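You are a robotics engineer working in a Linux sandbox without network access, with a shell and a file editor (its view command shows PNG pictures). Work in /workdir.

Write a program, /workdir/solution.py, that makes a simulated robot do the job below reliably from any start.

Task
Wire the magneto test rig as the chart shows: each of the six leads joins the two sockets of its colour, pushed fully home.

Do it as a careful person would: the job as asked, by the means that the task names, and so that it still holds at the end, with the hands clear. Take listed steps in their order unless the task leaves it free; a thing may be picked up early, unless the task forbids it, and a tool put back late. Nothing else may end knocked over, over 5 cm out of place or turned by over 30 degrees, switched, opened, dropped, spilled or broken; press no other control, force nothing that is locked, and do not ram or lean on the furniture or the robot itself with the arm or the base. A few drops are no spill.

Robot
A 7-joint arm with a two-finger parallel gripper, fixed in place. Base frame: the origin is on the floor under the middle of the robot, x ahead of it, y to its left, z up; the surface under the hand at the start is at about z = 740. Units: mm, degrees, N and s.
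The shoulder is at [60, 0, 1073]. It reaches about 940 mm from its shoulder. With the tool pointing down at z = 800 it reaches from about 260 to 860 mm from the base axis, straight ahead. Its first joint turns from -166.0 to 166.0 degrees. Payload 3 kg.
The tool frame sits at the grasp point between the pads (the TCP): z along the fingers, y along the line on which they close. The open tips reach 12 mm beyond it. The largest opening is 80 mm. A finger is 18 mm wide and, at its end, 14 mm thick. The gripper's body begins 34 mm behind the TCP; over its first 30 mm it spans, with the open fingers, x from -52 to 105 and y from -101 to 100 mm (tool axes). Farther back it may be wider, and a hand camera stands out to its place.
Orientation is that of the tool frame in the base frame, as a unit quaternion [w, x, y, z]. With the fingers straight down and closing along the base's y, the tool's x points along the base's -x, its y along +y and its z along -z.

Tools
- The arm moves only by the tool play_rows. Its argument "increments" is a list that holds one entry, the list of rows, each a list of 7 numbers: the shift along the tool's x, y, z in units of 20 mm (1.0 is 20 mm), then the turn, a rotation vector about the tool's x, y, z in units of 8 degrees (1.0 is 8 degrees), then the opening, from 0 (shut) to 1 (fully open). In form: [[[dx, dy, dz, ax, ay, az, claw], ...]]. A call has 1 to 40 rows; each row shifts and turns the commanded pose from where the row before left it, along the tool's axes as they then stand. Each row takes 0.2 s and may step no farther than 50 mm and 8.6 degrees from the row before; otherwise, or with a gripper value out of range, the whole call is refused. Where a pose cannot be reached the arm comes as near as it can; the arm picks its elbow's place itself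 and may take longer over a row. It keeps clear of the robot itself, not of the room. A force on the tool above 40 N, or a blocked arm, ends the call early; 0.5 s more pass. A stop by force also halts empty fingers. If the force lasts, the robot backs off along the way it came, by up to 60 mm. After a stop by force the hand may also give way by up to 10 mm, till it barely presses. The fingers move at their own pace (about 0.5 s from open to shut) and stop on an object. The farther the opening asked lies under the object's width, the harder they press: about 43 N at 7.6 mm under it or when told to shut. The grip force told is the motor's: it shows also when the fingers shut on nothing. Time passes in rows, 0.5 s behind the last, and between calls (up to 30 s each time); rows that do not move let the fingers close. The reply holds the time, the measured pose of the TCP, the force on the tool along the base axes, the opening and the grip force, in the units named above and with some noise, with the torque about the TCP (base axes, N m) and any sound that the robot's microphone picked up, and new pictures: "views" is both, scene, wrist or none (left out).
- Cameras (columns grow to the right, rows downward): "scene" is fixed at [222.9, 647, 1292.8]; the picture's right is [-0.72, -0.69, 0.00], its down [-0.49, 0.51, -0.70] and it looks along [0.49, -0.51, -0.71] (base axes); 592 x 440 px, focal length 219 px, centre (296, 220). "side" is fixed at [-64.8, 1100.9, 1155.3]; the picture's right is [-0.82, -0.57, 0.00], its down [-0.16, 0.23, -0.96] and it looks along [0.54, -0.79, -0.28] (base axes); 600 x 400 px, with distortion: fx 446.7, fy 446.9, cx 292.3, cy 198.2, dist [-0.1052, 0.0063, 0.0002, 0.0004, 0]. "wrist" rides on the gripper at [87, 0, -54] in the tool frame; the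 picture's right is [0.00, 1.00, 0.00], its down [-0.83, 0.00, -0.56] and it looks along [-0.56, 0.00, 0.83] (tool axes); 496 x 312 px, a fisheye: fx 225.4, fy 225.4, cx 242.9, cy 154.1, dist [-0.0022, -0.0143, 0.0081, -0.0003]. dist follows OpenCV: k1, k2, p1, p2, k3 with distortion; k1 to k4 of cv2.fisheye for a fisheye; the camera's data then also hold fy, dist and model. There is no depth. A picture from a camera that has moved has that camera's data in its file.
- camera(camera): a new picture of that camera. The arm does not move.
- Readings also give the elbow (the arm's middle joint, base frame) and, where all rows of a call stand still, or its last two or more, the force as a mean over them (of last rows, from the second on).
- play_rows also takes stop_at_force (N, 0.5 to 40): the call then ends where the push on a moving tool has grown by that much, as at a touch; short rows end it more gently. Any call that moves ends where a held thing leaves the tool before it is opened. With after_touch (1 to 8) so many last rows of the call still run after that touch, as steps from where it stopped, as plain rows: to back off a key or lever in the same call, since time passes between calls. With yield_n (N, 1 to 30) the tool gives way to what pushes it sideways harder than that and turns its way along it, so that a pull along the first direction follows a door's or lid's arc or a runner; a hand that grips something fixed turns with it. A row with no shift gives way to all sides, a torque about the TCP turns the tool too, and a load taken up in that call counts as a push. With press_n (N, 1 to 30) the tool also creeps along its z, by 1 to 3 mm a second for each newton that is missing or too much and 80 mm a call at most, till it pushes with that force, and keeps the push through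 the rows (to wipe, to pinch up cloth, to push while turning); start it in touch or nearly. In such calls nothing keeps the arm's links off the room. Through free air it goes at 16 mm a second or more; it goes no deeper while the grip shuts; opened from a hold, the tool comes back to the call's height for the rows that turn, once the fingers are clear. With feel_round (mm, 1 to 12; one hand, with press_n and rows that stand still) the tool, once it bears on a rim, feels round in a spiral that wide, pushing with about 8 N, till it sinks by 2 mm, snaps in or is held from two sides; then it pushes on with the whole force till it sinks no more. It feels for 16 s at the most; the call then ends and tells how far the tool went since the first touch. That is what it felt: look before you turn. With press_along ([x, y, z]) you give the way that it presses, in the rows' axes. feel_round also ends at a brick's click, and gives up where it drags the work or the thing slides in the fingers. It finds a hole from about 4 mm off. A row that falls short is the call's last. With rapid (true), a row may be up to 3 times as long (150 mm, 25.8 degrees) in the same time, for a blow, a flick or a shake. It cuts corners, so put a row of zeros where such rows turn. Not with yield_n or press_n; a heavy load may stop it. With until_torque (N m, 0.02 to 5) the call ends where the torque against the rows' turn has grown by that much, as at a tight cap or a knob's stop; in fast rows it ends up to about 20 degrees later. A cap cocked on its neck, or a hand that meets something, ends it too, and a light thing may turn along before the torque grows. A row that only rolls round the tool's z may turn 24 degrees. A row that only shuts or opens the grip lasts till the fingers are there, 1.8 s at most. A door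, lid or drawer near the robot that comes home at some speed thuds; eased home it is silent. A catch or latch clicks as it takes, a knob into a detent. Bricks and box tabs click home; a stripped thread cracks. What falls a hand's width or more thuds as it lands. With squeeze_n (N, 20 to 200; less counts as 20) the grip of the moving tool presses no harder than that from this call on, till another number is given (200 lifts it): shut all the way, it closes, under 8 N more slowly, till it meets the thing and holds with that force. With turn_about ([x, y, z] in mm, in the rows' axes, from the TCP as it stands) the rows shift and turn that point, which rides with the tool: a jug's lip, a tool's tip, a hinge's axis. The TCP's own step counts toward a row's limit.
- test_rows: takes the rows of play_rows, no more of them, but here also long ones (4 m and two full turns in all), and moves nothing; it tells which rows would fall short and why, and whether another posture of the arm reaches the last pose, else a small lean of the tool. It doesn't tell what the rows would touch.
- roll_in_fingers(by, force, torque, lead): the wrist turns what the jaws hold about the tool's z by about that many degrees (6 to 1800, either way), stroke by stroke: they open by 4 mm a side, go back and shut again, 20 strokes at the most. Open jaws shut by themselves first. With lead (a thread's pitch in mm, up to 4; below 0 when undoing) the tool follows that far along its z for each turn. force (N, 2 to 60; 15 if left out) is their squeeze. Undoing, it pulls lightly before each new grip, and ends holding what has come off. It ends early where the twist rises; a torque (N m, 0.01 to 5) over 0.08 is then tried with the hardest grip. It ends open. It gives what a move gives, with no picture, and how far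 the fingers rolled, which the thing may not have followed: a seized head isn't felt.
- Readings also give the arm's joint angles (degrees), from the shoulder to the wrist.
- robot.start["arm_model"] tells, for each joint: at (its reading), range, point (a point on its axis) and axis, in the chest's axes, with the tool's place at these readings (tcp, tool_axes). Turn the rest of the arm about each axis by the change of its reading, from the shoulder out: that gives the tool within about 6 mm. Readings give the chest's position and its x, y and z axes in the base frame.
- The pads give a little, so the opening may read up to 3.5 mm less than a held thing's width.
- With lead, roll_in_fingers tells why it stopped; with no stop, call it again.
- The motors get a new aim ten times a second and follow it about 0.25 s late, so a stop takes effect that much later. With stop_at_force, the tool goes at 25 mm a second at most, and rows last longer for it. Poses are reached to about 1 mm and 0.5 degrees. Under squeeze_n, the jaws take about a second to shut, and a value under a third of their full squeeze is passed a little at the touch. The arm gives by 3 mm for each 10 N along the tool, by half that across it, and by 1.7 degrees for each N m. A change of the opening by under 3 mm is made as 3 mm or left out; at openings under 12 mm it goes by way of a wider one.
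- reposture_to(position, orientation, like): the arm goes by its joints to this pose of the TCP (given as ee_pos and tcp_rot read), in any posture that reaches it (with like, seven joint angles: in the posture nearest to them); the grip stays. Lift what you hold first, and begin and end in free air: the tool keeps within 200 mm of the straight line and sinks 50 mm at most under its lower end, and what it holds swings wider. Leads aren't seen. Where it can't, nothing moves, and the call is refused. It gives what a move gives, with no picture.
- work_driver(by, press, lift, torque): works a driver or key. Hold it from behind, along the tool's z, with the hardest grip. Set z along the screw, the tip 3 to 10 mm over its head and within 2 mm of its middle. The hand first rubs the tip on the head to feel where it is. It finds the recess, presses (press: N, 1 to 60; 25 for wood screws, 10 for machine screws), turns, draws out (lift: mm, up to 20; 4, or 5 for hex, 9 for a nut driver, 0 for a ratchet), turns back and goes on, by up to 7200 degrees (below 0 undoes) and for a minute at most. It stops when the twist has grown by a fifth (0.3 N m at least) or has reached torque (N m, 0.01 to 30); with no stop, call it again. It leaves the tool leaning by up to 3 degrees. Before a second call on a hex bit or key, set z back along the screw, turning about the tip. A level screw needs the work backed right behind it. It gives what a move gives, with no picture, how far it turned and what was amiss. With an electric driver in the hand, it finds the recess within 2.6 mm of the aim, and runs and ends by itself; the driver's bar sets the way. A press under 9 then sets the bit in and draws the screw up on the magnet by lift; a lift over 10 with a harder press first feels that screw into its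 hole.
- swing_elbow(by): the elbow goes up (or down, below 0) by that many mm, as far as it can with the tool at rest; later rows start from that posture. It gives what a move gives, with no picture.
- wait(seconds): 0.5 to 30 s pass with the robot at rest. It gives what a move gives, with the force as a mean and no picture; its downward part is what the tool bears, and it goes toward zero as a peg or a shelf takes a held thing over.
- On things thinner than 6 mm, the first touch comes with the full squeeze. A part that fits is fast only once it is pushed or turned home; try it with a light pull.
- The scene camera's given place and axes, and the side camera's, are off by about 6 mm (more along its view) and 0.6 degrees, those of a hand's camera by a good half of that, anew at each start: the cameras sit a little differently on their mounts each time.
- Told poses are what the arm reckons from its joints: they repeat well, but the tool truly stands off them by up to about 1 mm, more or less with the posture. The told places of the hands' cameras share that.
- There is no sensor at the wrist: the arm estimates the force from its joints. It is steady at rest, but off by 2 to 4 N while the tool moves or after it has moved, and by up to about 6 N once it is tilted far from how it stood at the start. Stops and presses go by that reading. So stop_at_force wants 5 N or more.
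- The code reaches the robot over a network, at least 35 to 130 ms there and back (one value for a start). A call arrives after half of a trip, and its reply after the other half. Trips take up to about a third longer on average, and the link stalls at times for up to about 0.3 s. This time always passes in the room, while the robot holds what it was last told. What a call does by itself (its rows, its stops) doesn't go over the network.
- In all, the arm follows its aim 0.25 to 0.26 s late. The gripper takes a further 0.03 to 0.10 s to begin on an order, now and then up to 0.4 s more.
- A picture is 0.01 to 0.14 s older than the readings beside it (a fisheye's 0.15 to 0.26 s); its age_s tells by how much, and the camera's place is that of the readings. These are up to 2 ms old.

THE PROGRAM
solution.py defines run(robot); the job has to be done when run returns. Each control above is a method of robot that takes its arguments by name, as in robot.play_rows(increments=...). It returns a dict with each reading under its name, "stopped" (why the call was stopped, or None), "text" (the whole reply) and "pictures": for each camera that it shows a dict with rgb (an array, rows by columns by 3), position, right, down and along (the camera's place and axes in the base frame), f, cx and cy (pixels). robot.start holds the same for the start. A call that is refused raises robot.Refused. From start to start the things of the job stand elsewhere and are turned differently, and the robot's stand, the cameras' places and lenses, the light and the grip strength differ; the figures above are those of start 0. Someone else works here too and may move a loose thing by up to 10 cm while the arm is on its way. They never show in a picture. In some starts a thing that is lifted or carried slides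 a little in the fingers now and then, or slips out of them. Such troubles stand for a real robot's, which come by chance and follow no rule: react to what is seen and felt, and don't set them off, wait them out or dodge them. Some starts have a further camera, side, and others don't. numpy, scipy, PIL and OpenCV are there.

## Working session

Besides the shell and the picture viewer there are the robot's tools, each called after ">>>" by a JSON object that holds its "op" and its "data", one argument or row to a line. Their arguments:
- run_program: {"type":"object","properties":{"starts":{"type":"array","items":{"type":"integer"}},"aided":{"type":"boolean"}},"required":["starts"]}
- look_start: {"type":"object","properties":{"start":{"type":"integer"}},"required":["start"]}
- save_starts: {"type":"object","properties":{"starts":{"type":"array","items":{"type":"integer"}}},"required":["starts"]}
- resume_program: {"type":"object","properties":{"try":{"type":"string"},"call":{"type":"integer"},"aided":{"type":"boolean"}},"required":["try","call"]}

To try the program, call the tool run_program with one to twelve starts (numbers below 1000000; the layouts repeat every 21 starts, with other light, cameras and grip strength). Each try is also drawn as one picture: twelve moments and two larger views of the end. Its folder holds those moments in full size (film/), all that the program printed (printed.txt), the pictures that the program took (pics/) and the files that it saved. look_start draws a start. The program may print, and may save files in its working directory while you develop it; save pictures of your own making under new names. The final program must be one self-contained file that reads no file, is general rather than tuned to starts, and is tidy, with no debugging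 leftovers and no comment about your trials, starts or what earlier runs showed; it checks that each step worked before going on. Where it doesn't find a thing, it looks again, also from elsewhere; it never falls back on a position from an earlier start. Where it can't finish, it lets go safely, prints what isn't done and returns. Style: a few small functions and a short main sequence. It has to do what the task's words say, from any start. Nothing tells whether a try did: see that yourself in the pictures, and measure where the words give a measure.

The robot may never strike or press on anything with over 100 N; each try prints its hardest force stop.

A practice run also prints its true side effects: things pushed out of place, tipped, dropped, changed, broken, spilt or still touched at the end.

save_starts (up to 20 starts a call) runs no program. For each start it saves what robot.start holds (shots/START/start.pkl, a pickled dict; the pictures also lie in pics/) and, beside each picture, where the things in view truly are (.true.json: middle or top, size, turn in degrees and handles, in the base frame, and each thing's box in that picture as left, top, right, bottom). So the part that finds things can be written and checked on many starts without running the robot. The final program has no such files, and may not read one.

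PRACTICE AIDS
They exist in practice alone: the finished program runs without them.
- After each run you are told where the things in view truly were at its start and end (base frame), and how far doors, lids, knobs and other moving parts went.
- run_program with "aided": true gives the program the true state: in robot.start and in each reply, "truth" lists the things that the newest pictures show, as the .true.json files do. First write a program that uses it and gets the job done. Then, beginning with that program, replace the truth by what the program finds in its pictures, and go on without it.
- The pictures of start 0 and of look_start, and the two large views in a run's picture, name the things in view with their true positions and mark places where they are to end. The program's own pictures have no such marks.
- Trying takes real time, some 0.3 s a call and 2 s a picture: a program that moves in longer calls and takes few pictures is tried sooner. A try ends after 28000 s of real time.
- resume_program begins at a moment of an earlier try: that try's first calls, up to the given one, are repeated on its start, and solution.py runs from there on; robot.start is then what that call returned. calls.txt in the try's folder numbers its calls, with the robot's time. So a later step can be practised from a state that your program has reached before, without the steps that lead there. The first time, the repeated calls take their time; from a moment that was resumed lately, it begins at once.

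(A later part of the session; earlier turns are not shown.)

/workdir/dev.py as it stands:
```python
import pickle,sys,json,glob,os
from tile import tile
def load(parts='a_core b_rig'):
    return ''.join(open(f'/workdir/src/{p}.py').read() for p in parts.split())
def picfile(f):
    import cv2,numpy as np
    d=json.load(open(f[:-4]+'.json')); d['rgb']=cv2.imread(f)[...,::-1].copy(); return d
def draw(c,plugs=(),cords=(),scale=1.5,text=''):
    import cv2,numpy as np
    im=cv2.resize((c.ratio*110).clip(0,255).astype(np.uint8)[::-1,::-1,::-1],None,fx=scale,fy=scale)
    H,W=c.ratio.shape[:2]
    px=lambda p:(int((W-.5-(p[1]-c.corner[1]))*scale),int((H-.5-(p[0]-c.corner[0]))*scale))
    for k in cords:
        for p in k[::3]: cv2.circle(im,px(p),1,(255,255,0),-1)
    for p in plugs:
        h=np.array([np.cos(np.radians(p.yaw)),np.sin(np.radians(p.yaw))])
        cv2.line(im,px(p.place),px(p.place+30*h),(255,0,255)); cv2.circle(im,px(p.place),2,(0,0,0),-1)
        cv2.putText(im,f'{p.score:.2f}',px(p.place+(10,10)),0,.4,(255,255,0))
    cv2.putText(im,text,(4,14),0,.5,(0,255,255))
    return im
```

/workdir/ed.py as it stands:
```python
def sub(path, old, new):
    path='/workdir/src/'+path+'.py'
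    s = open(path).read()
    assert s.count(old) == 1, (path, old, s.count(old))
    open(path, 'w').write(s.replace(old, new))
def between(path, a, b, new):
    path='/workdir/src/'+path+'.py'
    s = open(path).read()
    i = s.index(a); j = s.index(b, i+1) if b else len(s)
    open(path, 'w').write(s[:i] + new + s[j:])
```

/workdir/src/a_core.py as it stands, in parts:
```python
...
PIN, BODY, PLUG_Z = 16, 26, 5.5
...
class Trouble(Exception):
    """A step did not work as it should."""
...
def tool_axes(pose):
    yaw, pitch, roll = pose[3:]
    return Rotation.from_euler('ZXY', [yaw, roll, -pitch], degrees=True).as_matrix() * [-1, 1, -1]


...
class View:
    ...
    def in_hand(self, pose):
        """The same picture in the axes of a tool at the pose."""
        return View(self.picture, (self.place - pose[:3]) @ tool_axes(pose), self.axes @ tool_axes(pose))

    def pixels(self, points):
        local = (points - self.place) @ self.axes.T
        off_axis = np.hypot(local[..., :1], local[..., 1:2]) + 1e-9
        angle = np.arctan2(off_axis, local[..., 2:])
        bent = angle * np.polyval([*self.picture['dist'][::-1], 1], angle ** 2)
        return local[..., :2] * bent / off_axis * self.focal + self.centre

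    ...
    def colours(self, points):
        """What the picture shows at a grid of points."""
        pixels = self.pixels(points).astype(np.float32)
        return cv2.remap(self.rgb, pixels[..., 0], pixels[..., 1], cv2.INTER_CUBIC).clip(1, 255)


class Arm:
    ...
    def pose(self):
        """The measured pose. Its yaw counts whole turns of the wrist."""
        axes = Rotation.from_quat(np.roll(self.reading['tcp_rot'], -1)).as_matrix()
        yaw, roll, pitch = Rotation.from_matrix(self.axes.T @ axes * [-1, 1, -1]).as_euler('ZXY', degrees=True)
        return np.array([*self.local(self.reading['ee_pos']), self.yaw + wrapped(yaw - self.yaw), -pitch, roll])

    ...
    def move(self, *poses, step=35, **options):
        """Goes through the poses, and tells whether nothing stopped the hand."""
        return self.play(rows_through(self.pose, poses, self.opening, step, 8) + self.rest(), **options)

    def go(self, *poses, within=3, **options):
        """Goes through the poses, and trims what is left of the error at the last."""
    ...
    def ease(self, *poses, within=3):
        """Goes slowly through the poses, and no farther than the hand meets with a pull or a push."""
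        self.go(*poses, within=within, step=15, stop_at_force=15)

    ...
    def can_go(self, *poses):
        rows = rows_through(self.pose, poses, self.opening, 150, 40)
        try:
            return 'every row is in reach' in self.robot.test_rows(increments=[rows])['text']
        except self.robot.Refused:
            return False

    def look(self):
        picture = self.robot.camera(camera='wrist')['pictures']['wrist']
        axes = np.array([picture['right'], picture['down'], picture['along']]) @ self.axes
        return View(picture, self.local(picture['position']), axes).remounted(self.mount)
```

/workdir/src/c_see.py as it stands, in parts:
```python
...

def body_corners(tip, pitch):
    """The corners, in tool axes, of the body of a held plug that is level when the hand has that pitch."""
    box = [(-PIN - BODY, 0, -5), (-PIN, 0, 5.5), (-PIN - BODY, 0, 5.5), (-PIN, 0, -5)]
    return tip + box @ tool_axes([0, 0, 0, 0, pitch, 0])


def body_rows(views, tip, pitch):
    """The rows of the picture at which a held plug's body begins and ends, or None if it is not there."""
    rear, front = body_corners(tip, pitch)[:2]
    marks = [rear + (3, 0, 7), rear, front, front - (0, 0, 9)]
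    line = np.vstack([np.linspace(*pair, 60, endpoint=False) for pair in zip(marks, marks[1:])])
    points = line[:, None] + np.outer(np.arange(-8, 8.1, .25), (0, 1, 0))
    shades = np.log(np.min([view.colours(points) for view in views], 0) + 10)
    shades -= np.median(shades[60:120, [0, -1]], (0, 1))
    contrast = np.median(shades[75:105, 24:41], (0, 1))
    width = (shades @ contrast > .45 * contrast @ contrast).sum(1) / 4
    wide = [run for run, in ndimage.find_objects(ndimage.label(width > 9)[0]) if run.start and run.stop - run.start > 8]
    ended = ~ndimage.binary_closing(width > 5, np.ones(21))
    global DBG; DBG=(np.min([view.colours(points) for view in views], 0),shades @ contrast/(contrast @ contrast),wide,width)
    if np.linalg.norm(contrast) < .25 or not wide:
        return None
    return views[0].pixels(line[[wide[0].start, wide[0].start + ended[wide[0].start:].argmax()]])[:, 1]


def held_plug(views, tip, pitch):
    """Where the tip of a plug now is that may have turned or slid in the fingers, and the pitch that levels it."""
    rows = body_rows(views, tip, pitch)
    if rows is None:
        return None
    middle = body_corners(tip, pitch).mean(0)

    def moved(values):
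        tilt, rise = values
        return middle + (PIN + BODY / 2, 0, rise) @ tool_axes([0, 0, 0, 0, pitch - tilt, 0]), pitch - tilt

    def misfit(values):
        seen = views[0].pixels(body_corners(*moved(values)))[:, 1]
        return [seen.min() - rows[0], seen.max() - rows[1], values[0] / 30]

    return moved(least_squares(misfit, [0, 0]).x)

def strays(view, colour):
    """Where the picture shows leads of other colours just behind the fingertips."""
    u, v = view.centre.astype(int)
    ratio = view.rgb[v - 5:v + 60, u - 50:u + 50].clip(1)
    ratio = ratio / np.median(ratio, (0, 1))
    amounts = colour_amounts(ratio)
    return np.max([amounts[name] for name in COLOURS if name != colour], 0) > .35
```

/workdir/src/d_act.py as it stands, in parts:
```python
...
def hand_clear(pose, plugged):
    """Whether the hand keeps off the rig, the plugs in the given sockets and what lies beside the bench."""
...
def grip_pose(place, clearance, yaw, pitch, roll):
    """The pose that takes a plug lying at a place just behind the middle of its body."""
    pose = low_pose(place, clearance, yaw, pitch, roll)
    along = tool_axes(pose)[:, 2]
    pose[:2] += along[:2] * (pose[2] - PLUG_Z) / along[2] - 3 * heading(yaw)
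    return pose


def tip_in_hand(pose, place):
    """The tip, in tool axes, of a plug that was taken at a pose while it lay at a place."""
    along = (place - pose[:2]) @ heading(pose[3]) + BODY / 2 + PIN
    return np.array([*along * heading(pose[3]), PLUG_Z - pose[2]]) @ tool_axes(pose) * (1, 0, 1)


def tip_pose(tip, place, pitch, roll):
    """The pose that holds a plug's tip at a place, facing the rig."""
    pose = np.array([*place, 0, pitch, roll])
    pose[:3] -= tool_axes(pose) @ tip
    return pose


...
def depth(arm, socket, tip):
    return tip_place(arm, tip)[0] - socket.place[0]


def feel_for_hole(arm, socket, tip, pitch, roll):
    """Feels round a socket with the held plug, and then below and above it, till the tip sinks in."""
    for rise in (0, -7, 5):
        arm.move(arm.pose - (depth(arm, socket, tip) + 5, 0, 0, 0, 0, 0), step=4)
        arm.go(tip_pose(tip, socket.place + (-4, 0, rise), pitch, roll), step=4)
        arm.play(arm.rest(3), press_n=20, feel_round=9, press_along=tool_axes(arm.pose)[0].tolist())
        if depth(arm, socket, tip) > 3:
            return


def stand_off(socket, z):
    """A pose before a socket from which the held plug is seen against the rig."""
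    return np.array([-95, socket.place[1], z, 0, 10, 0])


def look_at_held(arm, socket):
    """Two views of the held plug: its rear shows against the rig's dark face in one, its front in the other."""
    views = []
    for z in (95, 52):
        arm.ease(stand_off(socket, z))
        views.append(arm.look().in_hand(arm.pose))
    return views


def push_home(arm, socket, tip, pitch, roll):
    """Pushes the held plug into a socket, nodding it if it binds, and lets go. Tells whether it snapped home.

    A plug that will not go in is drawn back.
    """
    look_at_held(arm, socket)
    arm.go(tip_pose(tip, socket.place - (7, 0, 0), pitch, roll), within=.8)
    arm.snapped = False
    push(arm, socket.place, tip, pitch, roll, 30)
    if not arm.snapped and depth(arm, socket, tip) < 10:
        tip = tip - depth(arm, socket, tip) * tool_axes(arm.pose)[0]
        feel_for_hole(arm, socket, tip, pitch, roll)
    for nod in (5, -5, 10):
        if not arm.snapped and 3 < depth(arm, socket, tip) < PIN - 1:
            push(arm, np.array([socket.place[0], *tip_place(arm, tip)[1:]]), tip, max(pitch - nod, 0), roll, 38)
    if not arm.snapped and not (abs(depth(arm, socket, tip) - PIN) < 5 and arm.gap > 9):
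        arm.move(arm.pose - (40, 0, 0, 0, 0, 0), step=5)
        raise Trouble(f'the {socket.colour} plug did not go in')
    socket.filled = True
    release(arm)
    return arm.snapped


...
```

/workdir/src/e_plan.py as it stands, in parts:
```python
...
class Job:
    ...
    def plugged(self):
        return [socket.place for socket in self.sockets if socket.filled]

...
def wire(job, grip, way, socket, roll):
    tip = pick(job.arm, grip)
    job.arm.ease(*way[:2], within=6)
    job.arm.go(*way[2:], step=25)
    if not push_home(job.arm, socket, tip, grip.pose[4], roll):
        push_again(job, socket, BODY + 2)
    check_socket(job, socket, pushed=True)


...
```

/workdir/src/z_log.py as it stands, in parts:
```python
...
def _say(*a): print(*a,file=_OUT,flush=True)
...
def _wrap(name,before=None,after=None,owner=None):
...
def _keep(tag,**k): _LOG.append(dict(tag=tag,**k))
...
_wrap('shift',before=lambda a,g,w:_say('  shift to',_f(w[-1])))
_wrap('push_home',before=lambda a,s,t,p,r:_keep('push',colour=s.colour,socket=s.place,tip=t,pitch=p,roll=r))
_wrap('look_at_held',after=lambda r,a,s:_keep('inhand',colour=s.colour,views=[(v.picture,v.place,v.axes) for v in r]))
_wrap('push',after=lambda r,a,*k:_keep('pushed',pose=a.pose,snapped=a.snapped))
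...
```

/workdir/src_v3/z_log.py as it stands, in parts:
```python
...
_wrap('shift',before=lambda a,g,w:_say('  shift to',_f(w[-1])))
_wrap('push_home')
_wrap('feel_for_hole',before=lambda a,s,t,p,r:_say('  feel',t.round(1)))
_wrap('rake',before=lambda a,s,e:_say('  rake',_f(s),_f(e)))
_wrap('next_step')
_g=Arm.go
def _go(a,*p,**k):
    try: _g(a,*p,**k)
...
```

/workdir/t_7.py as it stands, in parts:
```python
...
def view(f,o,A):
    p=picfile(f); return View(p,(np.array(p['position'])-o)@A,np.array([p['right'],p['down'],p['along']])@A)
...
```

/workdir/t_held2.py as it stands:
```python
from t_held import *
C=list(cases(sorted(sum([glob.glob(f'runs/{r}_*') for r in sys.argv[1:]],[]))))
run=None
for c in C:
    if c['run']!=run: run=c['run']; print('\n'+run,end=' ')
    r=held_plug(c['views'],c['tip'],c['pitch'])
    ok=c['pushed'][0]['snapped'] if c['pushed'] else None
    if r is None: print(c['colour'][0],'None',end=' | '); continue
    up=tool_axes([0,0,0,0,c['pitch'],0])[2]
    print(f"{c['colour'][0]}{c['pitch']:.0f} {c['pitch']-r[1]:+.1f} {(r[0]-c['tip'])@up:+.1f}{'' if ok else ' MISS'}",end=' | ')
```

```bash
cd /workdir && python3 - <<'E'
from ed import *
between('c_see','def body_corners','def strays','''def body_corners(tip, pitch):
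    """The corners, in tool axes, of the body of a held plug that is level when the hand has that pitch."""
    box = [(-PIN - BODY, 0, -5.6), (-PIN, 0, 5.9), (-PIN - BODY, 0, 5.6), (-PIN, 0, -5.6)]
    return tip + box @ tool_axes([0, 0, 0, 0, pitch, 0])


def body_rows(views, tip, pitch):
    """The rows of the picture at which a held plug's body begins and ends, or None if they do not show."""
    rear, front = body_corners(tip, pitch)[:2]
    marks = [rear + (3, 0, 7), rear, front, front - (0, 0, 9)]
    line = np.vstack([np.linspace(*pair, 60, endpoint=False) for pair in zip(marks, marks[1:])])
    points = line[:, None] + np.outer(np.arange(-8, 8.1, .25), (0, 1, 0))
    shades = np.log(np.min([view.colours(points) for view in views], 0) + 10)
    shades -= np.median(shades[60:120, [0, -1]], (0, 1))
    contrast = np.median(shades[75:105, 24:41], (0, 1))
    width = (shades @ contrast > .45 * contrast @ contrast).sum(1) / 4
    starts = [run.start for run, in ndimage.find_objects(ndimage.label(width > 9)[0]) if 0 < run.start < run.stop - 8]
    if np.linalg.norm(contrast) < .25 or not starts:
        return None
    length = ndimage.binary_closing(width > 5, np.ones(21))[starts[0]:].argmin()
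    return views[0].pixels(line[[starts[0], starts[0] + length]])[:, 1] if length > 20 else None


def held_plug(views, tip, pitch):
    """The tip of a plug that may have turned or slid in the fingers, and the pitch that now levels it."""
    rows, middle = body_rows(views, tip, pitch), body_corners(tip, pitch).mean(0)

    def moved(values):
        tilt, rise = values
        return middle + (PIN + BODY / 2, 0, rise) @ tool_axes([0, 0, 0, 0, pitch - tilt, 0]), pitch - tilt

    def misfit(values):
        seen = views[0].pixels(body_corners(*moved(values)))[:, 1]
        return [seen.min() - rows[0], seen.max() - rows[1], values[0] / 4]

    return (tip, pitch) if rows is None else moved(least_squares(misfit, [0, 0]).x)


''')
between('d_act','def look_at_held','def push_home','''def sight_plug(arm, socket, tip, pitch, roll, plugged):
    """Looks how the plug lies in the fingers. Returns its tip and the pitch at which to push it in.

    Its rear shows against the rig's dark face from one height, and its front from another.
    """
    views = []
    for z in (95, 52):
        arm.ease(stand_off(socket, z))
        views.append(arm.look().in_hand(arm.pose))
    tip, level = held_plug(views, tip, pitch)
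    for pitch in level + np.array([0, 2, -2, 4]):
        home = tip_pose(tip, socket.place + (PIN, 0, 0), pitch, roll)
        if arm.gap > 9 and pitch < 32 and hand_clear(home, plugged) and arm.can_go(home + (5, 0, 0, 0, 0, 0)):
            return tip, pitch
    raise Trouble(f'the {socket.colour} plug has slipped in the fingers')


''')
sub('d_act','''    look_at_held(arm, socket)
''','')
sub('d_act','''        arm.move(arm.pose - (depth(arm, socket, tip) + 5, 0, 0, 0, 0, 0), step=4)
        arm.go(tip_pose(tip, socket.place + (-4, 0, rise), pitch, roll), step=4)
''','''        arm.move(arm.pose - (depth(arm, socket, tip) + 14, 0, 0, 0, 0, 0), step=4)
        arm.go(*(tip_pose(tip, socket.place + (x, 0, rise), pitch, roll) for x in (-14, -4)), step=4)
''')
sub('e_plan','''    if not push_home(job.arm, socket, tip, grip.pose[4], roll):''','''    tip, pitch = sight_plug(job.arm, socket, tip, grip.pose[4], roll, job.plugged())
    if not push_home(job.arm, socket, tip, pitch, roll):''')
sub('z_log',"""_wrap('push_home',before=lambda a,s,t,p,r:_keep('push',colour=s.colour,socket=s.place,tip=t,pitch=p,roll=r))
_wrap('look_at_held',after=lambda r,a,s:_keep('inhand',colour=s.colour,views=[(v.picture,v.place,v.axes) for v in r]))""",
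"""_wrap('push_home')
_wrap('sight_plug',before=lambda a,s,t,p,r,k:_keep('push',colour=s.colour,socket=s.place,tip=t,pitch=p,roll=r))
def _hp(r,vs,t,p):
    _keep('inhand',views=[(v.picture,v.place,v.axes) for v in vs]); rise=(r[0]-t)@tool_axes([0,0,0,0,p,0])[2]
    if abs(p-r[1])>4 or abs(rise)>2.5 or r[0] is t: _say(f'  tilt {p-r[1]:.1f} rise {rise:.1f}')
_wrap('held_plug',after=_hp)""")
E
python3 t_held2.py 030; python3 - <<'E'
from t_held import *
tip=np.array([-31.3,0,15])
for p0 in (0,10,20):
  tip=tip_in_hand(grip_pose(np.zeros(2),1.5,0,p0,0),np.zeros(2))
  mid=body_corners(tip,p0).mean(0)
  print(p0,[ (p,hand_clear(tip_pose(mid+(29,0,0)@tool_axes([0,0,0,0,p,0]),np.array([16,0,45]),p,0),[])) for p in range(-12,5,2)])
E
```

```text
030_start40 w10 +0.2 +0.6 | w10 -0.5 +1.0 | o10 -1.8 +0.1 | o10 -0.1 +0.4 | b10 +3.4 +1.4 | b10 -0.2 +1.2 | g0 -1.9 +0.4 | g10 +0.9 +0.4 | y10 -0.4 +0.2 | y10 +0.2 +1.0 | r10 +0.4 +1.6 | r10 -1.2 +0.9 | 
030_start42 b10 -3.5 -1.6 | b10 -1.1 +1.1 | g10 -0.9 +1.1 | g0 +1.3 -1.1 MISS | y10 -1.2 +0.9 | y10 -0.3 +1.2 | o20 +0.4 +1.4 | o10 -0.2 +0.8 | w10 -11.1 -2.4 MISS | r10 +1.1 +1.3 | r10 -0.8 +0.7 | w10 +0.8 +3.3 | w10 +0.9 +2.0 | 
030_start45 w10 +1.5 +1.5 | w10 -0.4 +0.6 | b28 +1.1 +1.4 | b10 -2.4 +0.0 | o20 +2.2 +1.6 MISS | o10 -2.0 -0.1 | g10 +0.5 +1.2 | g10 +0.7 +1.5 | y10 -0.1 +0.8 | y10 +0.1 +1.0 | r20 -0.4 +0.4 | r10 -1.8 +0.1 | 
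030_start46 w0 +0.3 +0.2 | w10 -0.1 +0.4 | b20 +0.8 +0.3 MISS | b10 -2.5 +0.0 | o20 +0.6 +0.8 | o10 +1.8 +1.3 | y10 +0.0 +1.0 | y10 +0.8 +1.0 | g10 -1.6 +0.7 | g10 +0.7 +1.4 | r20 +1.4 +0.5 | r10 -0.8 +0.3 | 
030_start47 w10 +0.0 +1.0 | w10 -0.5 +0.6 | y10 +3.6 +1.6 | y10 +1.2 +0.6 | b10 +2.1 +1.1 | b10 -0.1 +0.4 | g10 +2.4 +0.7 | g0 +0.7 +0.2 | o20 +0.3 +0.6 | o10 -1.0 -0.3 | r10 +1.0 +1.2 | r10 +0.3 +0.2 | 
030_start48 w10 +3.3 +2.3 | w10 -0.7 +0.4 | g10 +2.7 +1.8 | g10 -0.7 +0.4 | b10 +2.1 +1.4 | b0 +1.4 +0.5 | y10 +0.3 +0.6 | y10 +3.7 +2.2 | o10 +4.3 +2.5 | o10 +0.6 +0.8 | r10 +1.6 -0.3 | r10 -0.4 +0.6 | 
030_start50 b10 +0.4 +1.2 | b10 -1.1 +0.1 | o20 -0.7 +0.2 | o10 -0.2 +0.8 | g10 +0.4 +1.2 | g10 +0.0 +1.4 | r10 -0.4 +0.2 | r10 -0.4 +0.2 | w10 +0.9 +0.6 | w0 +1.6 +1.2 | y10 -1.2 +0.5 | y10 +0.8 +1.0 | 
030_start51 b10 -1.3 -0.1 | b10 -1.7 +0.1 | o10 +2.2 +3.0 | o0 +0.4 +0.9 | g10 +3.1 +1.7 MISS | g10 -1.0 +0.1 | y10 +0.5 +1.2 | y10 +0.5 +0.8 | w10 +2.3 +3.0 | w10 -0.1 +0.8 | r10 -0.1 +0.4 | r10 +3.1 +1.5 | Traceback (most recent call last):
  File "<stdin>", line 6, in <module>
  File "<string>", line 601, in tip_pose
numpy._core._exceptions._UFuncOutputCastingError: Cannot cast ufunc 'subtract' output from dtype('float64') to dtype('int64') with casting rule 'same_kind'
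```

```bash
cd /workdir && python3 - <<'E'
from ed import *
sub('c_see','box = [(-PIN - BODY, 0, -5.6), (-PIN, 0, 5.9), (-PIN - BODY, 0, 5.6), (-PIN, 0, -5.6)]','box = [(-PIN - BODY, 0, -5.3), (-PIN, 0, 5.8), (-PIN - BODY, 0, 5.5), (-PIN, 0, -5.5)]')
sub('c_see','values[0] / 4]','values[0] / 10]')
E
python3 t_held2.py 030; echo; python3 - <<'E'
from t_held import *
for p0 in (0,10,20):
  tip=tip_in_hand(grip_pose(np.zeros(2),1.5,0,p0,0),np.zeros(2))
  mid=body_corners(tip,p0).mean(0)
  print(p0,[ (p,hand_clear(tip_pose(mid+(29,0,0)@tool_axes([0,0,0,0,p,0]),np.array([16.,0,45]),p,0),[])) for p in range(-12,5,2)])
E
sed -i "s/sub('z_log'.*//" ed.py; sh mk.sh src/z_log.py; cp solution.py sol_031.py
```

```text
030_start40 w10 +0.6 +0.9 | w10 +1.0 +1.5 | o10 -0.6 +0.5 | o10 +0.3 +0.6 | b10 +5.1 +2.1 | b10 +1.3 +1.8 | g0 -1.9 +0.4 | g10 +2.3 +1.0 | y10 +1.9 +1.0 | y10 +1.4 +1.4 | r10 +2.1 +2.3 | r10 +0.1 +1.4 | 
030_start42 b10 -1.6 -0.2 | b10 -0.9 +1.2 | g10 +0.5 +1.7 | g0 +4.6 +0.6 MISS | y10 -0.3 +1.2 | y10 +0.1 +1.4 | o20 +1.8 +2.0 | o10 +1.4 +1.4 | w10 -12.6 -3.3 MISS | r10 +1.7 +1.7 | r10 +0.6 +1.3 | w10 +2.6 +4.0 | w10 +1.6 +2.4 | 
030_start45 w10 +2.2 +1.9 | w10 -0.1 +0.8 | b28 +2.3 +1.9 | b10 -1.3 +0.4 | o20 +3.9 +2.3 MISS | o10 -0.9 +0.3 | g10 +2.1 +1.9 | g10 +2.5 +2.2 | y10 +1.0 +1.2 | y10 +1.8 +1.7 | r20 +0.7 +0.9 | r10 -0.5 +0.5 | 
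030_start46 w0 +1.5 +0.6 | w10 +1.9 +1.1 | b20 +2.0 +0.8 MISS | b10 -1.4 +0.4 | o20 +1.0 +1.1 | o10 +3.5 +2.1 | y10 +1.3 +1.4 | y10 +3.0 +1.9 | g10 -0.3 +1.1 | g10 +2.5 +2.2 | r20 +2.3 +0.8 | r10 +0.6 +0.9 | 
030_start47 w10 +1.3 +1.4 | w10 +1.0 +1.1 | y10 +5.6 +2.5 | y10 +3.1 +1.4 | b10 +3.5 +1.6 | b10 +1.5 +1.0 | g10 +4.4 +1.6 | g0 +2.5 +1.0 | o20 +1.6 +1.0 | o10 +1.1 +0.5 | r10 +3.0 +2.1 | r10 +1.5 +0.7 | 
030_start48 w10 +5.4 +3.1 | w10 +0.7 +0.9 | g10 +4.5 +2.7 | g10 -0.4 +0.6 | b10 +3.8 +2.1 | b0 +2.9 +1.1 | y10 +1.8 +1.3 | y10 +5.7 +3.2 | o10 +6.6 +3.6 | o10 +0.7 +0.9 | r10 +2.8 +0.2 | r10 +1.1 +1.2 | 
030_start50 b10 +1.7 +1.7 | b10 +0.3 +0.6 | o20 +0.4 +0.6 | o10 -0.2 +0.8 | g10 +0.5 +1.3 | g10 +0.4 +1.7 | r10 +1.1 +0.8 | r10 -0.1 +0.4 | w10 +2.7 +1.4 | w0 +3.8 +2.2 | y10 +0.1 +1.0 | y10 +1.4 +1.4 | 
030_start51 b10 -0.4 +0.2 | b10 -1.5 +0.2 | o10 +4.3 +3.9 | o0 +0.5 +0.9 | g10 +5.0 +2.5 MISS | g10 -0.8 +0.3 | y10 +0.6 +1.3 | y10 +1.0 +1.2 | w10 +4.4 +3.9 | w10 +1.0 +1.2 | r10 +1.5 +1.0 | r10 +5.1 +2.4 | 
0 [(-12, False), (-10, False), (-8, False), (-6, False), (-4, False), (-2, False), (0, True), (2, True), (4, True)]
10 [(-12, False), (-10, False), (-8, False), (-6, False), (-4, False), (-2, False), (0, False), (2, True), (4, True)]
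20 [(-12, False), (-10, False), (-8, False), (-6, False), (-4, False), (-2, False), (0, False), (2, True), (4, True)]
```

>>> {"op": "run_program", "data": {
  "starts": [42,45,46,51,55,56,57,59,60,61,62,64]
}}

```text
start 42: the program ran to its end; ended at 1590 s after 1229 calls; force stops 0; side effects: none; picture: runs/031_start42/film.png
truly, at the start (base frame, mm): orange lead middle [533.0, 577.0, 742.0]; orange plug middle [541.0, 742.0, 746.0], turned 20.0 degrees; orange plug middle [524.0, 412.0, 746.0], turned 32.0 degrees; blue lead middle [457.0, 466.0, 742.0]; blue plug middle [411.0, 625.0, 746.0], turned 179.0 degrees; blue plug middle [503.0, 308.0, 746.0], turned -179.0 degrees; red lead middle [331.0, 422.0, 742.0]; red plug middle [366.0, 583.0, 746.0], turned 6.0 degrees; red plug middle [296.0, 261.0, 746.0], turned 13.0 degrees; yellow lead middle [366.0, 28.0, 742.0]; yellow plug middle [346.0, 192.0, 746.0], turned 172.0 degrees; yellow plug middle [386.0, -136.0, 746.0], turned 173.0 degrees; green lead middle [391.0, 205.0, 744.0]; green plug middle [379.0, 369.0, 746.0], turned -166.0 degrees; green plug middle [422.0, 44.0, 746.0], turned -76.0 degrees; white lead middle [416.0, 122.0, 744.0]
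truly, at the end (base frame, mm): orange lead middle [506.0, 584.0, 759.0]; orange plug middle [566.0, 572.0, 785.0], turned -91.0 degrees; orange plug middle [566.0, 665.0, 785.0], turned 102.0 degrees; blue lead middle [489.0, 439.0, 765.0]; blue plug middle [566.0, 520.0, 785.0], turned -19.0 degrees; blue plug middle [566.0, 346.0, 785.0], turned -122.0 degrees; red lead middle [479.0, 439.0, 764.0]; red plug middle [566.0, 398.0, 785.0], turned -38.0 degrees; red plug middle [566.0, 468.0, 785.0], turned -155.0 degrees; yellow lead middle [489.0, 214.0, 767.0]; yellow plug middle [566.0, 120.0, 785.0], turned -129.0 degrees; yellow plug middle [566.0, 294.0, 785.0], turned 96.0 degrees; green lead middle [485.0, 198.0, 762.0]; green plug middle [566.0, 172.0, 785.0], turned 69.0 degrees; green plug middle [566.0, 242.0, 785.0], turned 90.0 degrees; white lead middle [479.0, 28.0, 764.0]
Trying again: the green plug has slipped in the fingers.
Trying again: the green lead was not gripped well.
Trying again: the green lead was not gripped well.
Trying again: a red socket could not be looked at.
Trying again: the green lead was not gripped well.
Trying again: the green lead was not gripped well.
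Trying again: the green lead was not gripped well.
Trying again: the green lead was not gripped well.
Trying again: the white lead was not gripped well.
All six leads are wired.

start 45: the program ran to its end; ended at 920 s after 648 calls; force stops 0; side effects: none; picture: runs/031_start45/film.png
truly, at the start (base frame, mm): orange lead middle [518.0, 402.0, 742.0]; orange plug middle [538.0, 565.0, 746.0], turned 16.0 degrees; orange plug middle [499.0, 238.0, 746.0], turned 28.0 degrees; blue lead middle [450.0, 475.0, 742.0]; blue plug middle [485.0, 636.0, 746.0], turned 150.0 degrees; blue plug middle [415.0, 314.0, 746.0], turned 152.0 degrees; red lead middle [344.0, 558.0, 742.0]; red plug middle [382.0, 718.0, 746.0], turned 5.0 degrees; red plug middle [306.0, 397.0, 746.0], turned 12.0 degrees; yellow lead middle [339.0, 94.0, 742.0]; yellow plug middle [316.0, 257.0, 746.0], turned 173.0 degrees; yellow plug middle [361.0, -69.0, 746.0], turned 174.0 degrees; green lead middle [380.0, 57.0, 742.0]; green plug middle [352.0, 219.0, 746.0], turned 41.0 degrees; green plug middle [409.0, -106.0, 746.0], turned 36.0 degrees; white lead middle [513.0, -33.0, 742.0]
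truly, at the end (base frame, mm): orange lead middle [505.0, 535.0, 760.0]; orange plug middle [566.0, 522.0, 785.0], turned -83.0 degrees; orange plug middle [566.0, 615.0, 785.0], turned 143.0 degrees; blue lead middle [490.0, 388.0, 762.0]; blue plug middle [566.0, 296.0, 785.0], turned 87.0 degrees; blue plug middle [566.0, 470.0, 785.0], turned 142.0 degrees; red lead middle [479.0, 389.0, 763.0]; red plug middle [566.0, 348.0, 785.0], turned -59.0 degrees; red plug middle [566.0, 418.0, 785.0], turned -79.0 degrees; yellow lead middle [487.0, 163.0, 769.0]; yellow plug middle [566.0, 70.0, 785.0], turned -63.0 degrees; yellow plug middle [566.0, 244.0, 785.0], turned 157.0 degrees; green lead middle [479.0, 164.0, 763.0]; green plug middle [566.0, 192.0, 785.0], turned 57.0 degrees; green plug middle [566.0, 122.0, 785.0], turned 139.0 degrees; white lead middle [480.0, -19.0, 763.0]
All six leads are wired.

start 46: the program ran to its end; ended at 979 s after 685 calls; force stops 0; side effects: none; picture: runs/031_start46/film.png
truly, at the start (base frame, mm): orange lead middle [561.0, 504.0, 742.0]; orange plug middle [574.0, 668.0, 746.0], turned 18.0 degrees; orange plug middle [548.0, 339.0, 746.0], turned 30.0 degrees; blue lead middle [508.0, 505.0, 742.0]; blue plug middle [523.0, 669.0, 746.0], turned 157.0 degrees; blue plug middle [492.0, 340.0, 746.0], turned 159.0 degrees; red lead middle [393.0, 559.0, 742.0]; red plug middle [425.0, 720.0, 746.0], turned 7.0 degrees; red plug middle [361.0, 397.0, 746.0], turned 14.0 degrees; yellow lead middle [503.0, -32.0, 742.0]; yellow plug middle [548.0, 127.0, 746.0], turned 149.0 degrees; yellow plug middle [457.0, -190.0, 746.0], turned 150.0 degrees; green lead middle [416.0, 113.0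, 742.0]; green plug middle [375.0, 273.0, 746.0], turned 46.0 degrees; green plug middle [457.0, -47.0, 746.0], turned 40.0 degrees; white lead middle [569.0, 99.0, 742.0]
truly, at the end (base frame, mm): orange lead middle [556.0, 534.0, 760.0]; orange plug middle [616.0, 522.0, 785.0], turned 10.0 degrees; orange plug middle [616.0, 615.0, 785.0], turned -104.0 degrees; blue lead middle [540.0, 389.0, 763.0]; blue plug middle [616.0, 296.0, 785.0], turned 39.0 degrees; blue plug middle [616.0, 470.0, 785.0], turned 133.0 degrees; red lead middle [529.0, 390.0, 763.0]; red plug middle [616.0, 348.0, 785.0], turned 24.0 degrees; red plug middle [616.0, 418.0, 785.0], turned -101.0 degrees; yellow lead middle [539.0, 162.0, 765.0]; yellow plug middle [616.0, 244.0, 785.0], turned 73.0 degrees; yellow plug middle [616.0, 70.0, 785.0], turned -180.0 degrees; green lead middle [528.0, 163.0, 763.0]; green plug middle [616.0, 192.0, 785.0], turned 10.0 degrees; green plug middle [616.0, 122.0, 785.0], turned -172.0 degrees; white lead middle [530.0, -21.0, 763.0]
All six leads are wired.

start 51: the program ran to its end; ended at 924 s after 640 calls; force stops 1, the hardest at 44 N; side effects: none; picture: runs/031_start51/film.png
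truly, at the start (base frame, mm): orange lead middle [522.0, 545.0, 742.0]; orange plug middle [499.0, 708.0, 746.0], turned 31.0 degrees; orange plug middle [546.0, 382.0, 746.0], turned 43.0 degrees; blue lead middle [409.0, 500.0, 742.0]; blue plug middle [396.0, 664.0, 746.0], turned 167.0 degrees; blue plug middle [422.0, 335.0, 746.0], turned 169.0 degrees; red lead middle [323.0, 447.0, 742.0]; red plug middle [310.0, 611.0, 746.0], turned 23.0 degrees; red plug middle [337.0, 282.0, 746.0], turned 30.0 degrees; yellow lead middle [428.0, -50.0, 742.0]; yellow plug middle [478.0, 107.0, 746.0], turned 77.0 degrees; yellow plug middle [382.0, -209.0, 746.0], turned 76.0 degrees; green lead middle [425.0, 62.0, 744.0]; green plug middle [416.0, 227.0, 746.0], turned 172.0 degrees; green plug middle [439.0, -102.0, 746.0], turned -82.0 degrees; white lead middle [487.0, 21.0, 742.0]
truly, at the end (base frame, mm): orange lead middle [504.0, 535.0, 762.0]; orange plug middle [565.0, 615.0, 785.0], turned -56.0 degrees; orange plug middle [566.0, 522.0, 785.0], turned 98.0 degrees; blue lead middle [488.0, 389.0, 766.0]; blue plug middle [566.0, 296.0, 785.0], turned -79.0 degrees; blue plug middle [566.0, 470.0, 785.0], turned -114.0 degrees; red lead middle [478.0, 389.0, 765.0]; red plug middle [566.0, 348.0, 785.0], turned 38.0 degrees; red plug middle [566.0, 418.0, 785.0], turned 10.0 degrees; yellow lead middle [487.0, 164.0, 770.0]; yellow plug middle [566.0, 70.0, 785.0], turned -146.0 degrees; yellow plug middle [566.0, 244.0, 785.0], turned 95.0 degrees; green lead middle [479.0, 161.0, 763.0]; green plug middle [566.0, 122.0, 785.0], turned -45.0 degrees; green plug middle [566.0, 192.0, 785.0], turned 154.0 degrees; white lead middle [480.0, -18.0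, 764.0]
All six leads are wired.

start 55: the program ran to its end; ended at 933 s after 634 calls; force stops 1, the hardest at 42 N; side effects: none; picture: runs/031_start55/film.png
truly, at the start (base frame, mm): orange lead middle [502.0, 480.0, 742.0]; orange plug middle [470.0, 641.0, 746.0], turned 34.0 degrees; orange plug middle [535.0, 318.0, 746.0], turned 46.0 degrees; blue lead middle [450.0, 471.0, 742.0]; blue plug middle [412.0, 631.0, 746.0], turned 176.0 degrees; blue plug middle [487.0, 310.0, 746.0], turned 178.0 degrees; red lead middle [300.0, 486.0, 742.0]; red plug middle [290.0, 650.0, 746.0], turned 21.0 degrees; red plug middle [309.0, 321.0, 746.0], turned 29.0 degrees; yellow lead middle [355.0, 46.0, 742.0]; yellow plug middle [363.0, 211.0, 746.0], turned 162.0 degrees; yellow plug middle [345.0, -118.0, 746.0], turned 163.0 degrees; green lead middle [389.0, 57.0, 742.0]; green plug middle [393.0, 222.0, 746.0], turned 30.0 degrees; green plug middle [384.0, -108.0, 746.0], turned 24.0 degrees; white lead middle [439.0, 52.0, 742.0]
truly, at the end (base frame, mm): orange lead middle [506.0, 534.0, 762.0]; orange plug middle [566.0, 615.0, 785.0], turned -61.0 degrees; orange plug middle [566.0, 522.0, 785.0], turned 103.0 degrees; blue lead middle [489.0, 389.0, 765.0]; blue plug middle [566.0, 296.0, 785.0], turned 6.0 degrees; blue plug middle [566.0, 470.0, 785.0], turned 31.0 degrees; red lead middle [479.0, 390.0, 764.0]; red plug middle [566.0, 348.0, 785.0], turned -57.0 degrees; red plug middle [566.0, 418.0, 785.0], turned 3.0 degrees; yellow lead middle [487.0, 163.0, 769.0]; yellow plug middle [566.0, 70.0, 785.0], turned 52.0 degrees; yellow plug middle [566.0, 244.0, 785.0], turned 13.0 degrees; green lead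 middle [479.0, 164.0, 763.0]; green plug middle [566.0, 192.0, 785.0], turned -71.0 degrees; green plug middle [566.0, 122.0, 785.0], turned 103.0 degrees; white lead middle [480.0, -19.0, 763.0]
All six leads are wired.

start 56: the program ran to its end; ended at 946 s after 651 calls; force stops 6, the hardest at 46 N; side effects: none; picture: runs/031_start56/film.png
truly, at the start (base frame, mm): orange lead middle [325.0, 549.0, 744.0]; orange plug middle [219.0, 672.0, 746.0], turned -35.0 degrees; orange plug middle [396.0, 403.0, 746.0], turned -72.0 degrees; blue lead middle [353.0, 480.0, 742.0]; blue plug middle [241.0, 598.0, 746.0], turned -72.0 degrees; blue plug middle [468.0, 363.0, 746.0], turned -71.0 degrees; red lead middle [298.0, 404.0, 742.0]; red plug middle [150.0, 477.0, 746.0], turned 81.0 degrees; red plug middle [445.0, 330.0, 746.0], turned 89.0 degrees; yellow lead middle [469.0, 151.0, 742.0]; yellow plug middle [365.0, 279.0, 746.0], turned -155.0 degrees; yellow plug middle [573.0, 23.0, 746.0], turned -155.0 degrees; green lead middle [658.0, 152.0, 742.0]; green plug middle [510.0, 220.0, 746.0], turned 73.0 degrees; green plug middle [796.0, 70.0, 746.0], turned 7.0 degrees; white lead middle [667.0, 114.0, 744.0]
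truly, at the end (base frame, mm): orange lead middle [287.0, 534.0, 764.0]; orange plug middle [319.0, 623.0, 785.0], turned -2.0 degrees; orange plug middle [384.0, 557.0, 785.0], turned 55.0 degrees; blue lead middle [424.0, 410.0, 764.0]; blue plug middle [421.0, 521.0, 785.0], turned 37.0 degrees; blue plug middle [544.0, 398.0, 785.0], turned -129.0 degrees; red lead middle [417.0, 401.0, 763.0]; red plug middle [508.0, 434.0, 785.0], turned 79.0 degrees; red plug middle [458.0, 484.0, 785.0], turned -155.0 degrees; yellow lead middle [583.0, 248.0, 769.0]; yellow plug middle [581.0, 361.0, 785.0], turned 86.0 degrees; yellow plug middle [704.0, 238.0, 785.0], turned -112.0 degrees; green lead middle [578.0, 240.0, 763.0]; green plug middle [618.0, 324.0, 785.0], turned -25.0 degrees; green plug middle [667.0, 274.0, 785.0], turned -123.0 degrees; white lead middle [712.0, 107.0, 766.0]
All six leads are wired.

start 57: the program ran to its end; ended at 1077 s after 743 calls; force stops 0; side effects: none; picture: runs/031_start57/film.png
truly, at the start (base frame, mm): orange lead middle [397.0, 521.0, 742.0]; orange plug middle [418.0, 685.0, 746.0], turned 86.0 degrees; orange plug middle [391.0, 357.0, 746.0], turned 122.0 degrees; blue lead middle [410.0, 521.0, 744.0]; blue plug middle [372.0, 681.0, 746.0], turned 102.0 degrees; blue plug middle [450.0, 361.0, 746.0], turned 19.0 degrees; red lead middle [326.0, 559.0, 742.0]; red plug middle [322.0, 724.0, 746.0], turned 19.0 degrees; red plug middle [330.0, 394.0, 746.0], turned 27.0 degrees; yellow lead middle [256.0, 128.0, 742.0]; yellow plug middle [261.0, 293.0, 746.0], turned 164.0 degrees; yellow plug middle [251.0, -37.0, 746.0], turned 165.0 degrees; green lead middle [414.0, -45.0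, 744.0]; green plug middle [489.0, 101.0, 746.0], turned -123.0 degrees; green plug middle [355.0, -199.0, 746.0], turned 164.0 degrees; white lead middle [451.0, 65.0, 742.0]
truly, at the end (base frame, mm): orange lead middle [455.0, 534.0, 761.0]; orange plug middle [516.0, 615.0, 785.0], turned -76.0 degrees; orange plug middle [516.0, 522.0, 785.0], turned 175.0 degrees; blue lead middle [443.0, 375.0, 766.0]; blue plug middle [516.0, 470.0, 785.0], turned 28.0 degrees; blue plug middle [514.0, 296.0, 785.0], turned -90.0 degrees; red lead middle [429.0, 390.0, 763.0]; red plug middle [516.0, 348.0, 785.0], turned -67.0 degrees; red plug middle [516.0, 418.0, 785.0], turned 123.0 degrees; yellow lead middle [437.0, 162.0, 770.0]; yellow plug middle [516.0, 70.0, 785.0], turned 60.0 degrees; yellow plug middle [516.0, 244.0, 785.0], turned -167.0 degrees; green lead middle [429.0, 164.0, 763.0]; green plug middle [516.0, 122.0, 785.0], turned -66.0 degrees; green plug middle [516.0, 192.0, 785.0], turned 113.0 degrees; white lead middle [430.0, -18.0, 763.0]
Trying again: the hand fell short of its goal.
All six leads are wired.

start 59: the program ran to its end; ended at 879 s after 619 calls; force stops 1, the hardest at 43 N; side effects: none; picture: runs/031_start59/film.png
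truly, at the start (base frame, mm): orange lead middle [599.0, 436.0, 742.0]; orange plug middle [560.0, 596.0, 746.0], turned 37.0 degrees; orange plug middle [639.0, 275.0, 746.0], turned 49.0 degrees; blue lead middle [508.0, 506.0, 742.0]; blue plug middle [507.0, 671.0, 746.0], turned 163.0 degrees; blue plug middle [510.0, 341.0, 746.0], turned 165.0 degrees; red lead middle [420.0, 361.0, 742.0]; red plug middle [441.0, 525.0, 746.0], turned 10.0 degrees; red plug middle [399.0, 198.0, 746.0], turned 18.0 degrees; yellow lead middle [429.0, -43.0, 742.0]; yellow plug middle [430.0, 122.0, 746.0], turned 165.0 degrees; yellow plug middle [428.0, -208.0, 746.0], turned 166.0 degrees; green lead middle [559.0, -35.0, 742.0]; green plug middle [511.0, 124.0, 746.0], turned 48.0 degrees; green plug middle [607.0, -192.0, 746.0], turned 43.0 degrees; white lead middle [505.0, 38.0, 742.0]
truly, at the end (base frame, mm): orange lead middle [607.0, 484.0, 760.0]; orange plug middle [666.0, 565.0, 785.0], turned -10.0 degrees; orange plug middle [666.0, 472.0, 785.0], turned 91.0 degrees; blue lead middle [589.0, 339.0, 764.0]; blue plug middle [666.0, 246.0, 785.0], turned -40.0 degrees; blue plug middle [666.0, 420.0, 785.0], turned 144.0 degrees; red lead middle [579.0, 340.0, 764.0]; red plug middle [666.0, 298.0, 785.0], turned -74.0 degrees; red plug middle [666.0, 368.0, 785.0], turned 35.0 degrees; yellow lead middle [586.0, 111.0, 772.0]; yellow plug middle [666.0, 20.0, 785.0], turned -54.0 degrees; yellow plug middle [666.0, 194.0, 785.0], turned 21.0 degrees; green lead middle [578.0, 113.0, 764.0]; green plug middle [666.0, 142.0, 785.0], turned -70.0 degrees; green plug middle [666.0, 72.0, 785.0], turned -5.0 degrees; white lead middle [580.0, -68.0, 764.0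]
All six leads are wired.

start 60: the program ran to its end; ended at 995 s after 711 calls; force stops 0; side effects: none; picture: runs/031_start60/film.png
truly, at the start (base frame, mm): orange lead middle [479.0, 578.0, 742.0]; orange plug middle [484.0, 743.0, 746.0], turned 21.0 degrees; orange plug middle [474.0, 413.0, 746.0], turned 33.0 degrees; blue lead middle [339.0, 606.0, 742.0]; blue plug middle [347.0, 771.0, 746.0], turned 90.0 degrees; blue plug middle [328.0, 442.0, 746.0], turned 107.0 degrees; red lead middle [315.0, 679.0, 742.0]; red plug middle [301.0, 843.0, 746.0], turned 51.0 degrees; red plug middle [327.0, 514.0, 746.0], turned 65.0 degrees; yellow lead middle [310.0, 53.0, 742.0]; yellow plug middle [272.0, 214.0, 746.0], turned 179.0 degrees; yellow plug middle [348.0, -107.0, 746.0], turned 180.0 degrees; green lead middle [425.0, 232.0, 742.0]; green plug middle [384.0, 392.0, 746.0], turned 46.0 degrees; green plug middle [466.0, 73.0, 746.0], turned 40.0 degrees; white lead middle [342.0, 210.0, 742.0]
truly, at the end (base frame, mm): orange lead middle [454.0, 635.0, 761.0]; orange plug middle [516.0, 622.0, 785.0], turned 23.0 degrees; orange plug middle [516.0, 715.0, 785.0], turned -91.0 degrees; blue lead middle [439.0, 489.0, 764.0]; blue plug middle [516.0, 570.0, 785.0], turned -80.0 degrees; blue plug middle [516.0, 396.0, 785.0], turned -105.0 degrees; red lead middle [430.0, 489.0, 763.0]; red plug middle [516.0, 518.0, 785.0], turned -34.0 degrees; red plug middle [516.0, 448.0, 785.0], turned -178.0 degrees; yellow lead middle [440.0, 264.0, 763.0]; yellow plug middle [515.0, 170.0, 785.0], turned 60.0 degrees; yellow plug middle [516.0, 344.0, 785.0], turned 134.0 degrees; green lead middle [429.0, 262.0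, 763.0]; green plug middle [516.0, 222.0, 785.0], turned -42.0 degrees; green plug middle [516.0, 292.0, 785.0], turned 160.0 degrees; white lead middle [430.0, 81.0, 763.0]
Trying again: the green lead was not gripped well.
All six leads are wired.

start 61: the program ran to its end; ended at 1031 s after 762 calls; force stops 0; side effects: none; picture: runs/031_start61/film.png
truly, at the start (base frame, mm): orange lead middle [582.0, 326.0, 742.0]; orange plug middle [545.0, 487.0, 746.0], turned 36.0 degrees; orange plug middle [620.0, 165.0, 746.0], turned 48.0 degrees; blue lead middle [620.0, 481.0, 742.0]; blue plug middle [617.0, 646.0, 746.0], turned 164.0 degrees; blue plug middle [623.0, 316.0, 746.0], turned 166.0 degrees; red lead middle [424.0, 428.0, 742.0]; red plug middle [449.0, 591.0, 746.0], turned 9.0 degrees; red plug middle [399.0, 265.0, 746.0], turned 16.0 degrees; yellow lead middle [535.0, 118.0, 742.0]; yellow plug middle [532.0, 283.0, 746.0], turned 167.0 degrees; yellow plug middle [539.0, -47.0, 746.0], turned 168.0 degrees; green lead middle [599.0, 106.0, 742.0]; green plug middle [576.0, 270.0, 746.0], turned 39.0 degrees; green plug middle [622.0, -57.0, 746.0], turned 34.0 degrees; white lead middle [580.0, -53.0, 742.0]
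truly, at the end (base frame, mm): orange lead middle [607.0, 484.0, 762.0]; orange plug middle [666.0, 565.0, 785.0], turned -67.0 degrees; orange plug middle [666.0, 472.0, 785.0], turned 11.0 degrees; blue lead middle [589.0, 340.0, 766.0]; blue plug middle [666.0, 420.0, 785.0], turned -68.0 degrees; blue plug middle [666.0, 246.0, 785.0], turned 149.0 degrees; red lead middle [579.0, 339.0, 764.0]; red plug middle [666.0, 298.0, 785.0], turned 14.0 degrees; red plug middle [666.0, 368.0, 785.0], turned 96.0 degrees; yellow lead middle [589.0, 112.0, 764.0]; yellow plug middle [666.0, 20.0, 785.0], turned -44.0 degrees; yellow plug middle [666.0, 194.0, 785.0], turned 171.0 degrees; green lead middle [578.0, 112.0, 764.0]; green plug middle [666.0, 142.0, 785.0], turned -82.0 degrees; green plug middle [666.0, 72.0, 785.0], turned -100.0 degrees; white lead middle [580.0, -69.0, 763.0]
Trying again: something lies behind the cord.
All six leads are wired.

start 62: the program ran to its end; ended at 1187 s after 780 calls; force stops 10, the hardest at 51 N; side effects: none; picture: runs/031_start62/film.png
truly, at the start (base frame, mm): orange lead middle [493.0, 462.0, 742.0]; orange plug middle [502.0, 627.0, 746.0], turned 19.0 degrees; orange plug middle [483.0, 297.0, 746.0], turned 31.0 degrees; blue lead middle [448.0, 502.0, 742.0]; blue plug middle [452.0, 667.0, 746.0], turned 161.0 degrees; blue plug middle [444.0, 337.0, 746.0], turned 163.0 degrees; red lead middle [364.0, 516.0, 742.0]; red plug middle [354.0, 681.0, 746.0], turned 21.0 degrees; red plug middle [375.0, 351.0, 746.0], turned 29.0 degrees; yellow lead middle [451.0, -32.0, 742.0]; yellow plug middle [405.0, 127.0, 746.0], turned -178.0 degrees; yellow plug middle [497.0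, -190.0, 746.0], turned -177.0 degrees; green lead middle [568.0, 0.0, 742.0]; green plug middle [578.0, 165.0, 746.0], turned 28.0 degrees; green plug middle [559.0, -164.0, 746.0], turned 23.0 degrees; white lead middle [522.0, 70.0, 742.0]
truly, at the end (base frame, mm): orange lead middle [559.0, 534.0, 759.0]; orange plug middle [616.0, 615.0, 785.0], turned -75.0 degrees; orange plug middle [616.0, 522.0, 785.0], turned 40.0 degrees; blue lead middle [540.0, 389.0, 762.0]; blue plug middle [616.0, 296.0, 785.0], turned 58.0 degrees; blue plug middle [616.0, 470.0, 785.0], turned 71.0 degrees; red lead middle [529.0, 389.0, 764.0]; red plug middle [616.0, 418.0, 785.0], turned -24.0 degrees; red plug middle [616.0, 348.0, 785.0], turned 107.0 degrees; yellow lead middle [536.0, 161.0, 771.0]; yellow plug middle [616.0, 244.0, 785.0], turned -165.0 degrees; yellow plug middle [616.0, 70.0, 785.0], turned -88.0 degrees; green lead middle [529.0, 165.0, 765.0]; green plug middle [616.0, 122.0, 785.0], turned 8.0 degrees; green plug middle [616.0, 192.0, 785.0], turned 100.0 degrees; white lead middle [530.0, -18.0, 763.0]
Trying again: the orange plug did not go in.
Trying again: the orange plug did not go in.
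All six leads are wired.

start 64: the program ran to its end; ended at 1010 s after 668 calls; force stops 0; side effects: none; picture: runs/031_start64/film.png
truly, at the start (base frame, mm): orange lead middle [479.0, 585.0, 742.0]; orange plug middle [455.0, 748.0, 746.0], turned 107.0 degrees; orange plug middle [498.0, 421.0, 746.0], turned 108.0 degrees; blue lead middle [439.0, 503.0, 742.0]; blue plug middle [459.0, 667.0, 746.0], turned 156.0 degrees; blue plug middle [420.0, 339.0, 746.0], turned 158.0 degrees; red lead middle [349.0, 608.0, 742.0]; red plug middle [395.0, 766.0, 746.0], turned 2.0 degrees; red plug middle [303.0, 449.0, 746.0], turned 9.0 degrees; yellow lead middle [359.0, -21.0, 742.0]; yellow plug middle [378.0, 143.0, 746.0], turned 177.0 degrees; yellow plug middle [339.0, -184.0, 746.0], turned -177.0 degrees; green lead middle [300.0, 110.0, 742.0]; green plug middle [302.0, 276.0, 746.0], turned 31.0 degrees; green plug middle [297.0, -54.0, 746.0], turned 25.0 degrees; white lead middle [390.0, 150.0, 742.0]
truly, at the end (base frame, mm): orange lead middle [457.0, 583.0, 760.0]; orange plug middle [516.0, 665.0, 785.0], turned -80.0 degrees; orange plug middle [516.0, 572.0, 785.0], turned -170.0 degrees; blue lead middle [440.0, 436.0, 763.0]; blue plug middle [516.0, 520.0, 785.0], turned 6.0 degrees; blue plug middle [516.0, 346.0, 785.0], turned 91.0 degrees; red lead middle [426.0, 441.0, 777.0]; red plug middle [516.0, 468.0, 785.0], turned -95.0 degrees; red plug middle [516.0, 398.0, 785.0], turned -123.0 degrees; yellow lead middle [440.0, 215.0, 763.0]; yellow plug middle [516.0, 120.0, 785.0], turned -74.0 degrees; yellow plug middle [516.0, 294.0, 785.0], turned 96.0 degrees; green lead middle [429.0, 213.0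, 763.0]; green plug middle [516.0, 172.0, 785.0], turned 42.0 degrees; green plug middle [516.0, 242.0, 785.0], turned 145.0 degrees; white lead middle [430.0, 31.0, 764.0]
All six leads are wired.
```

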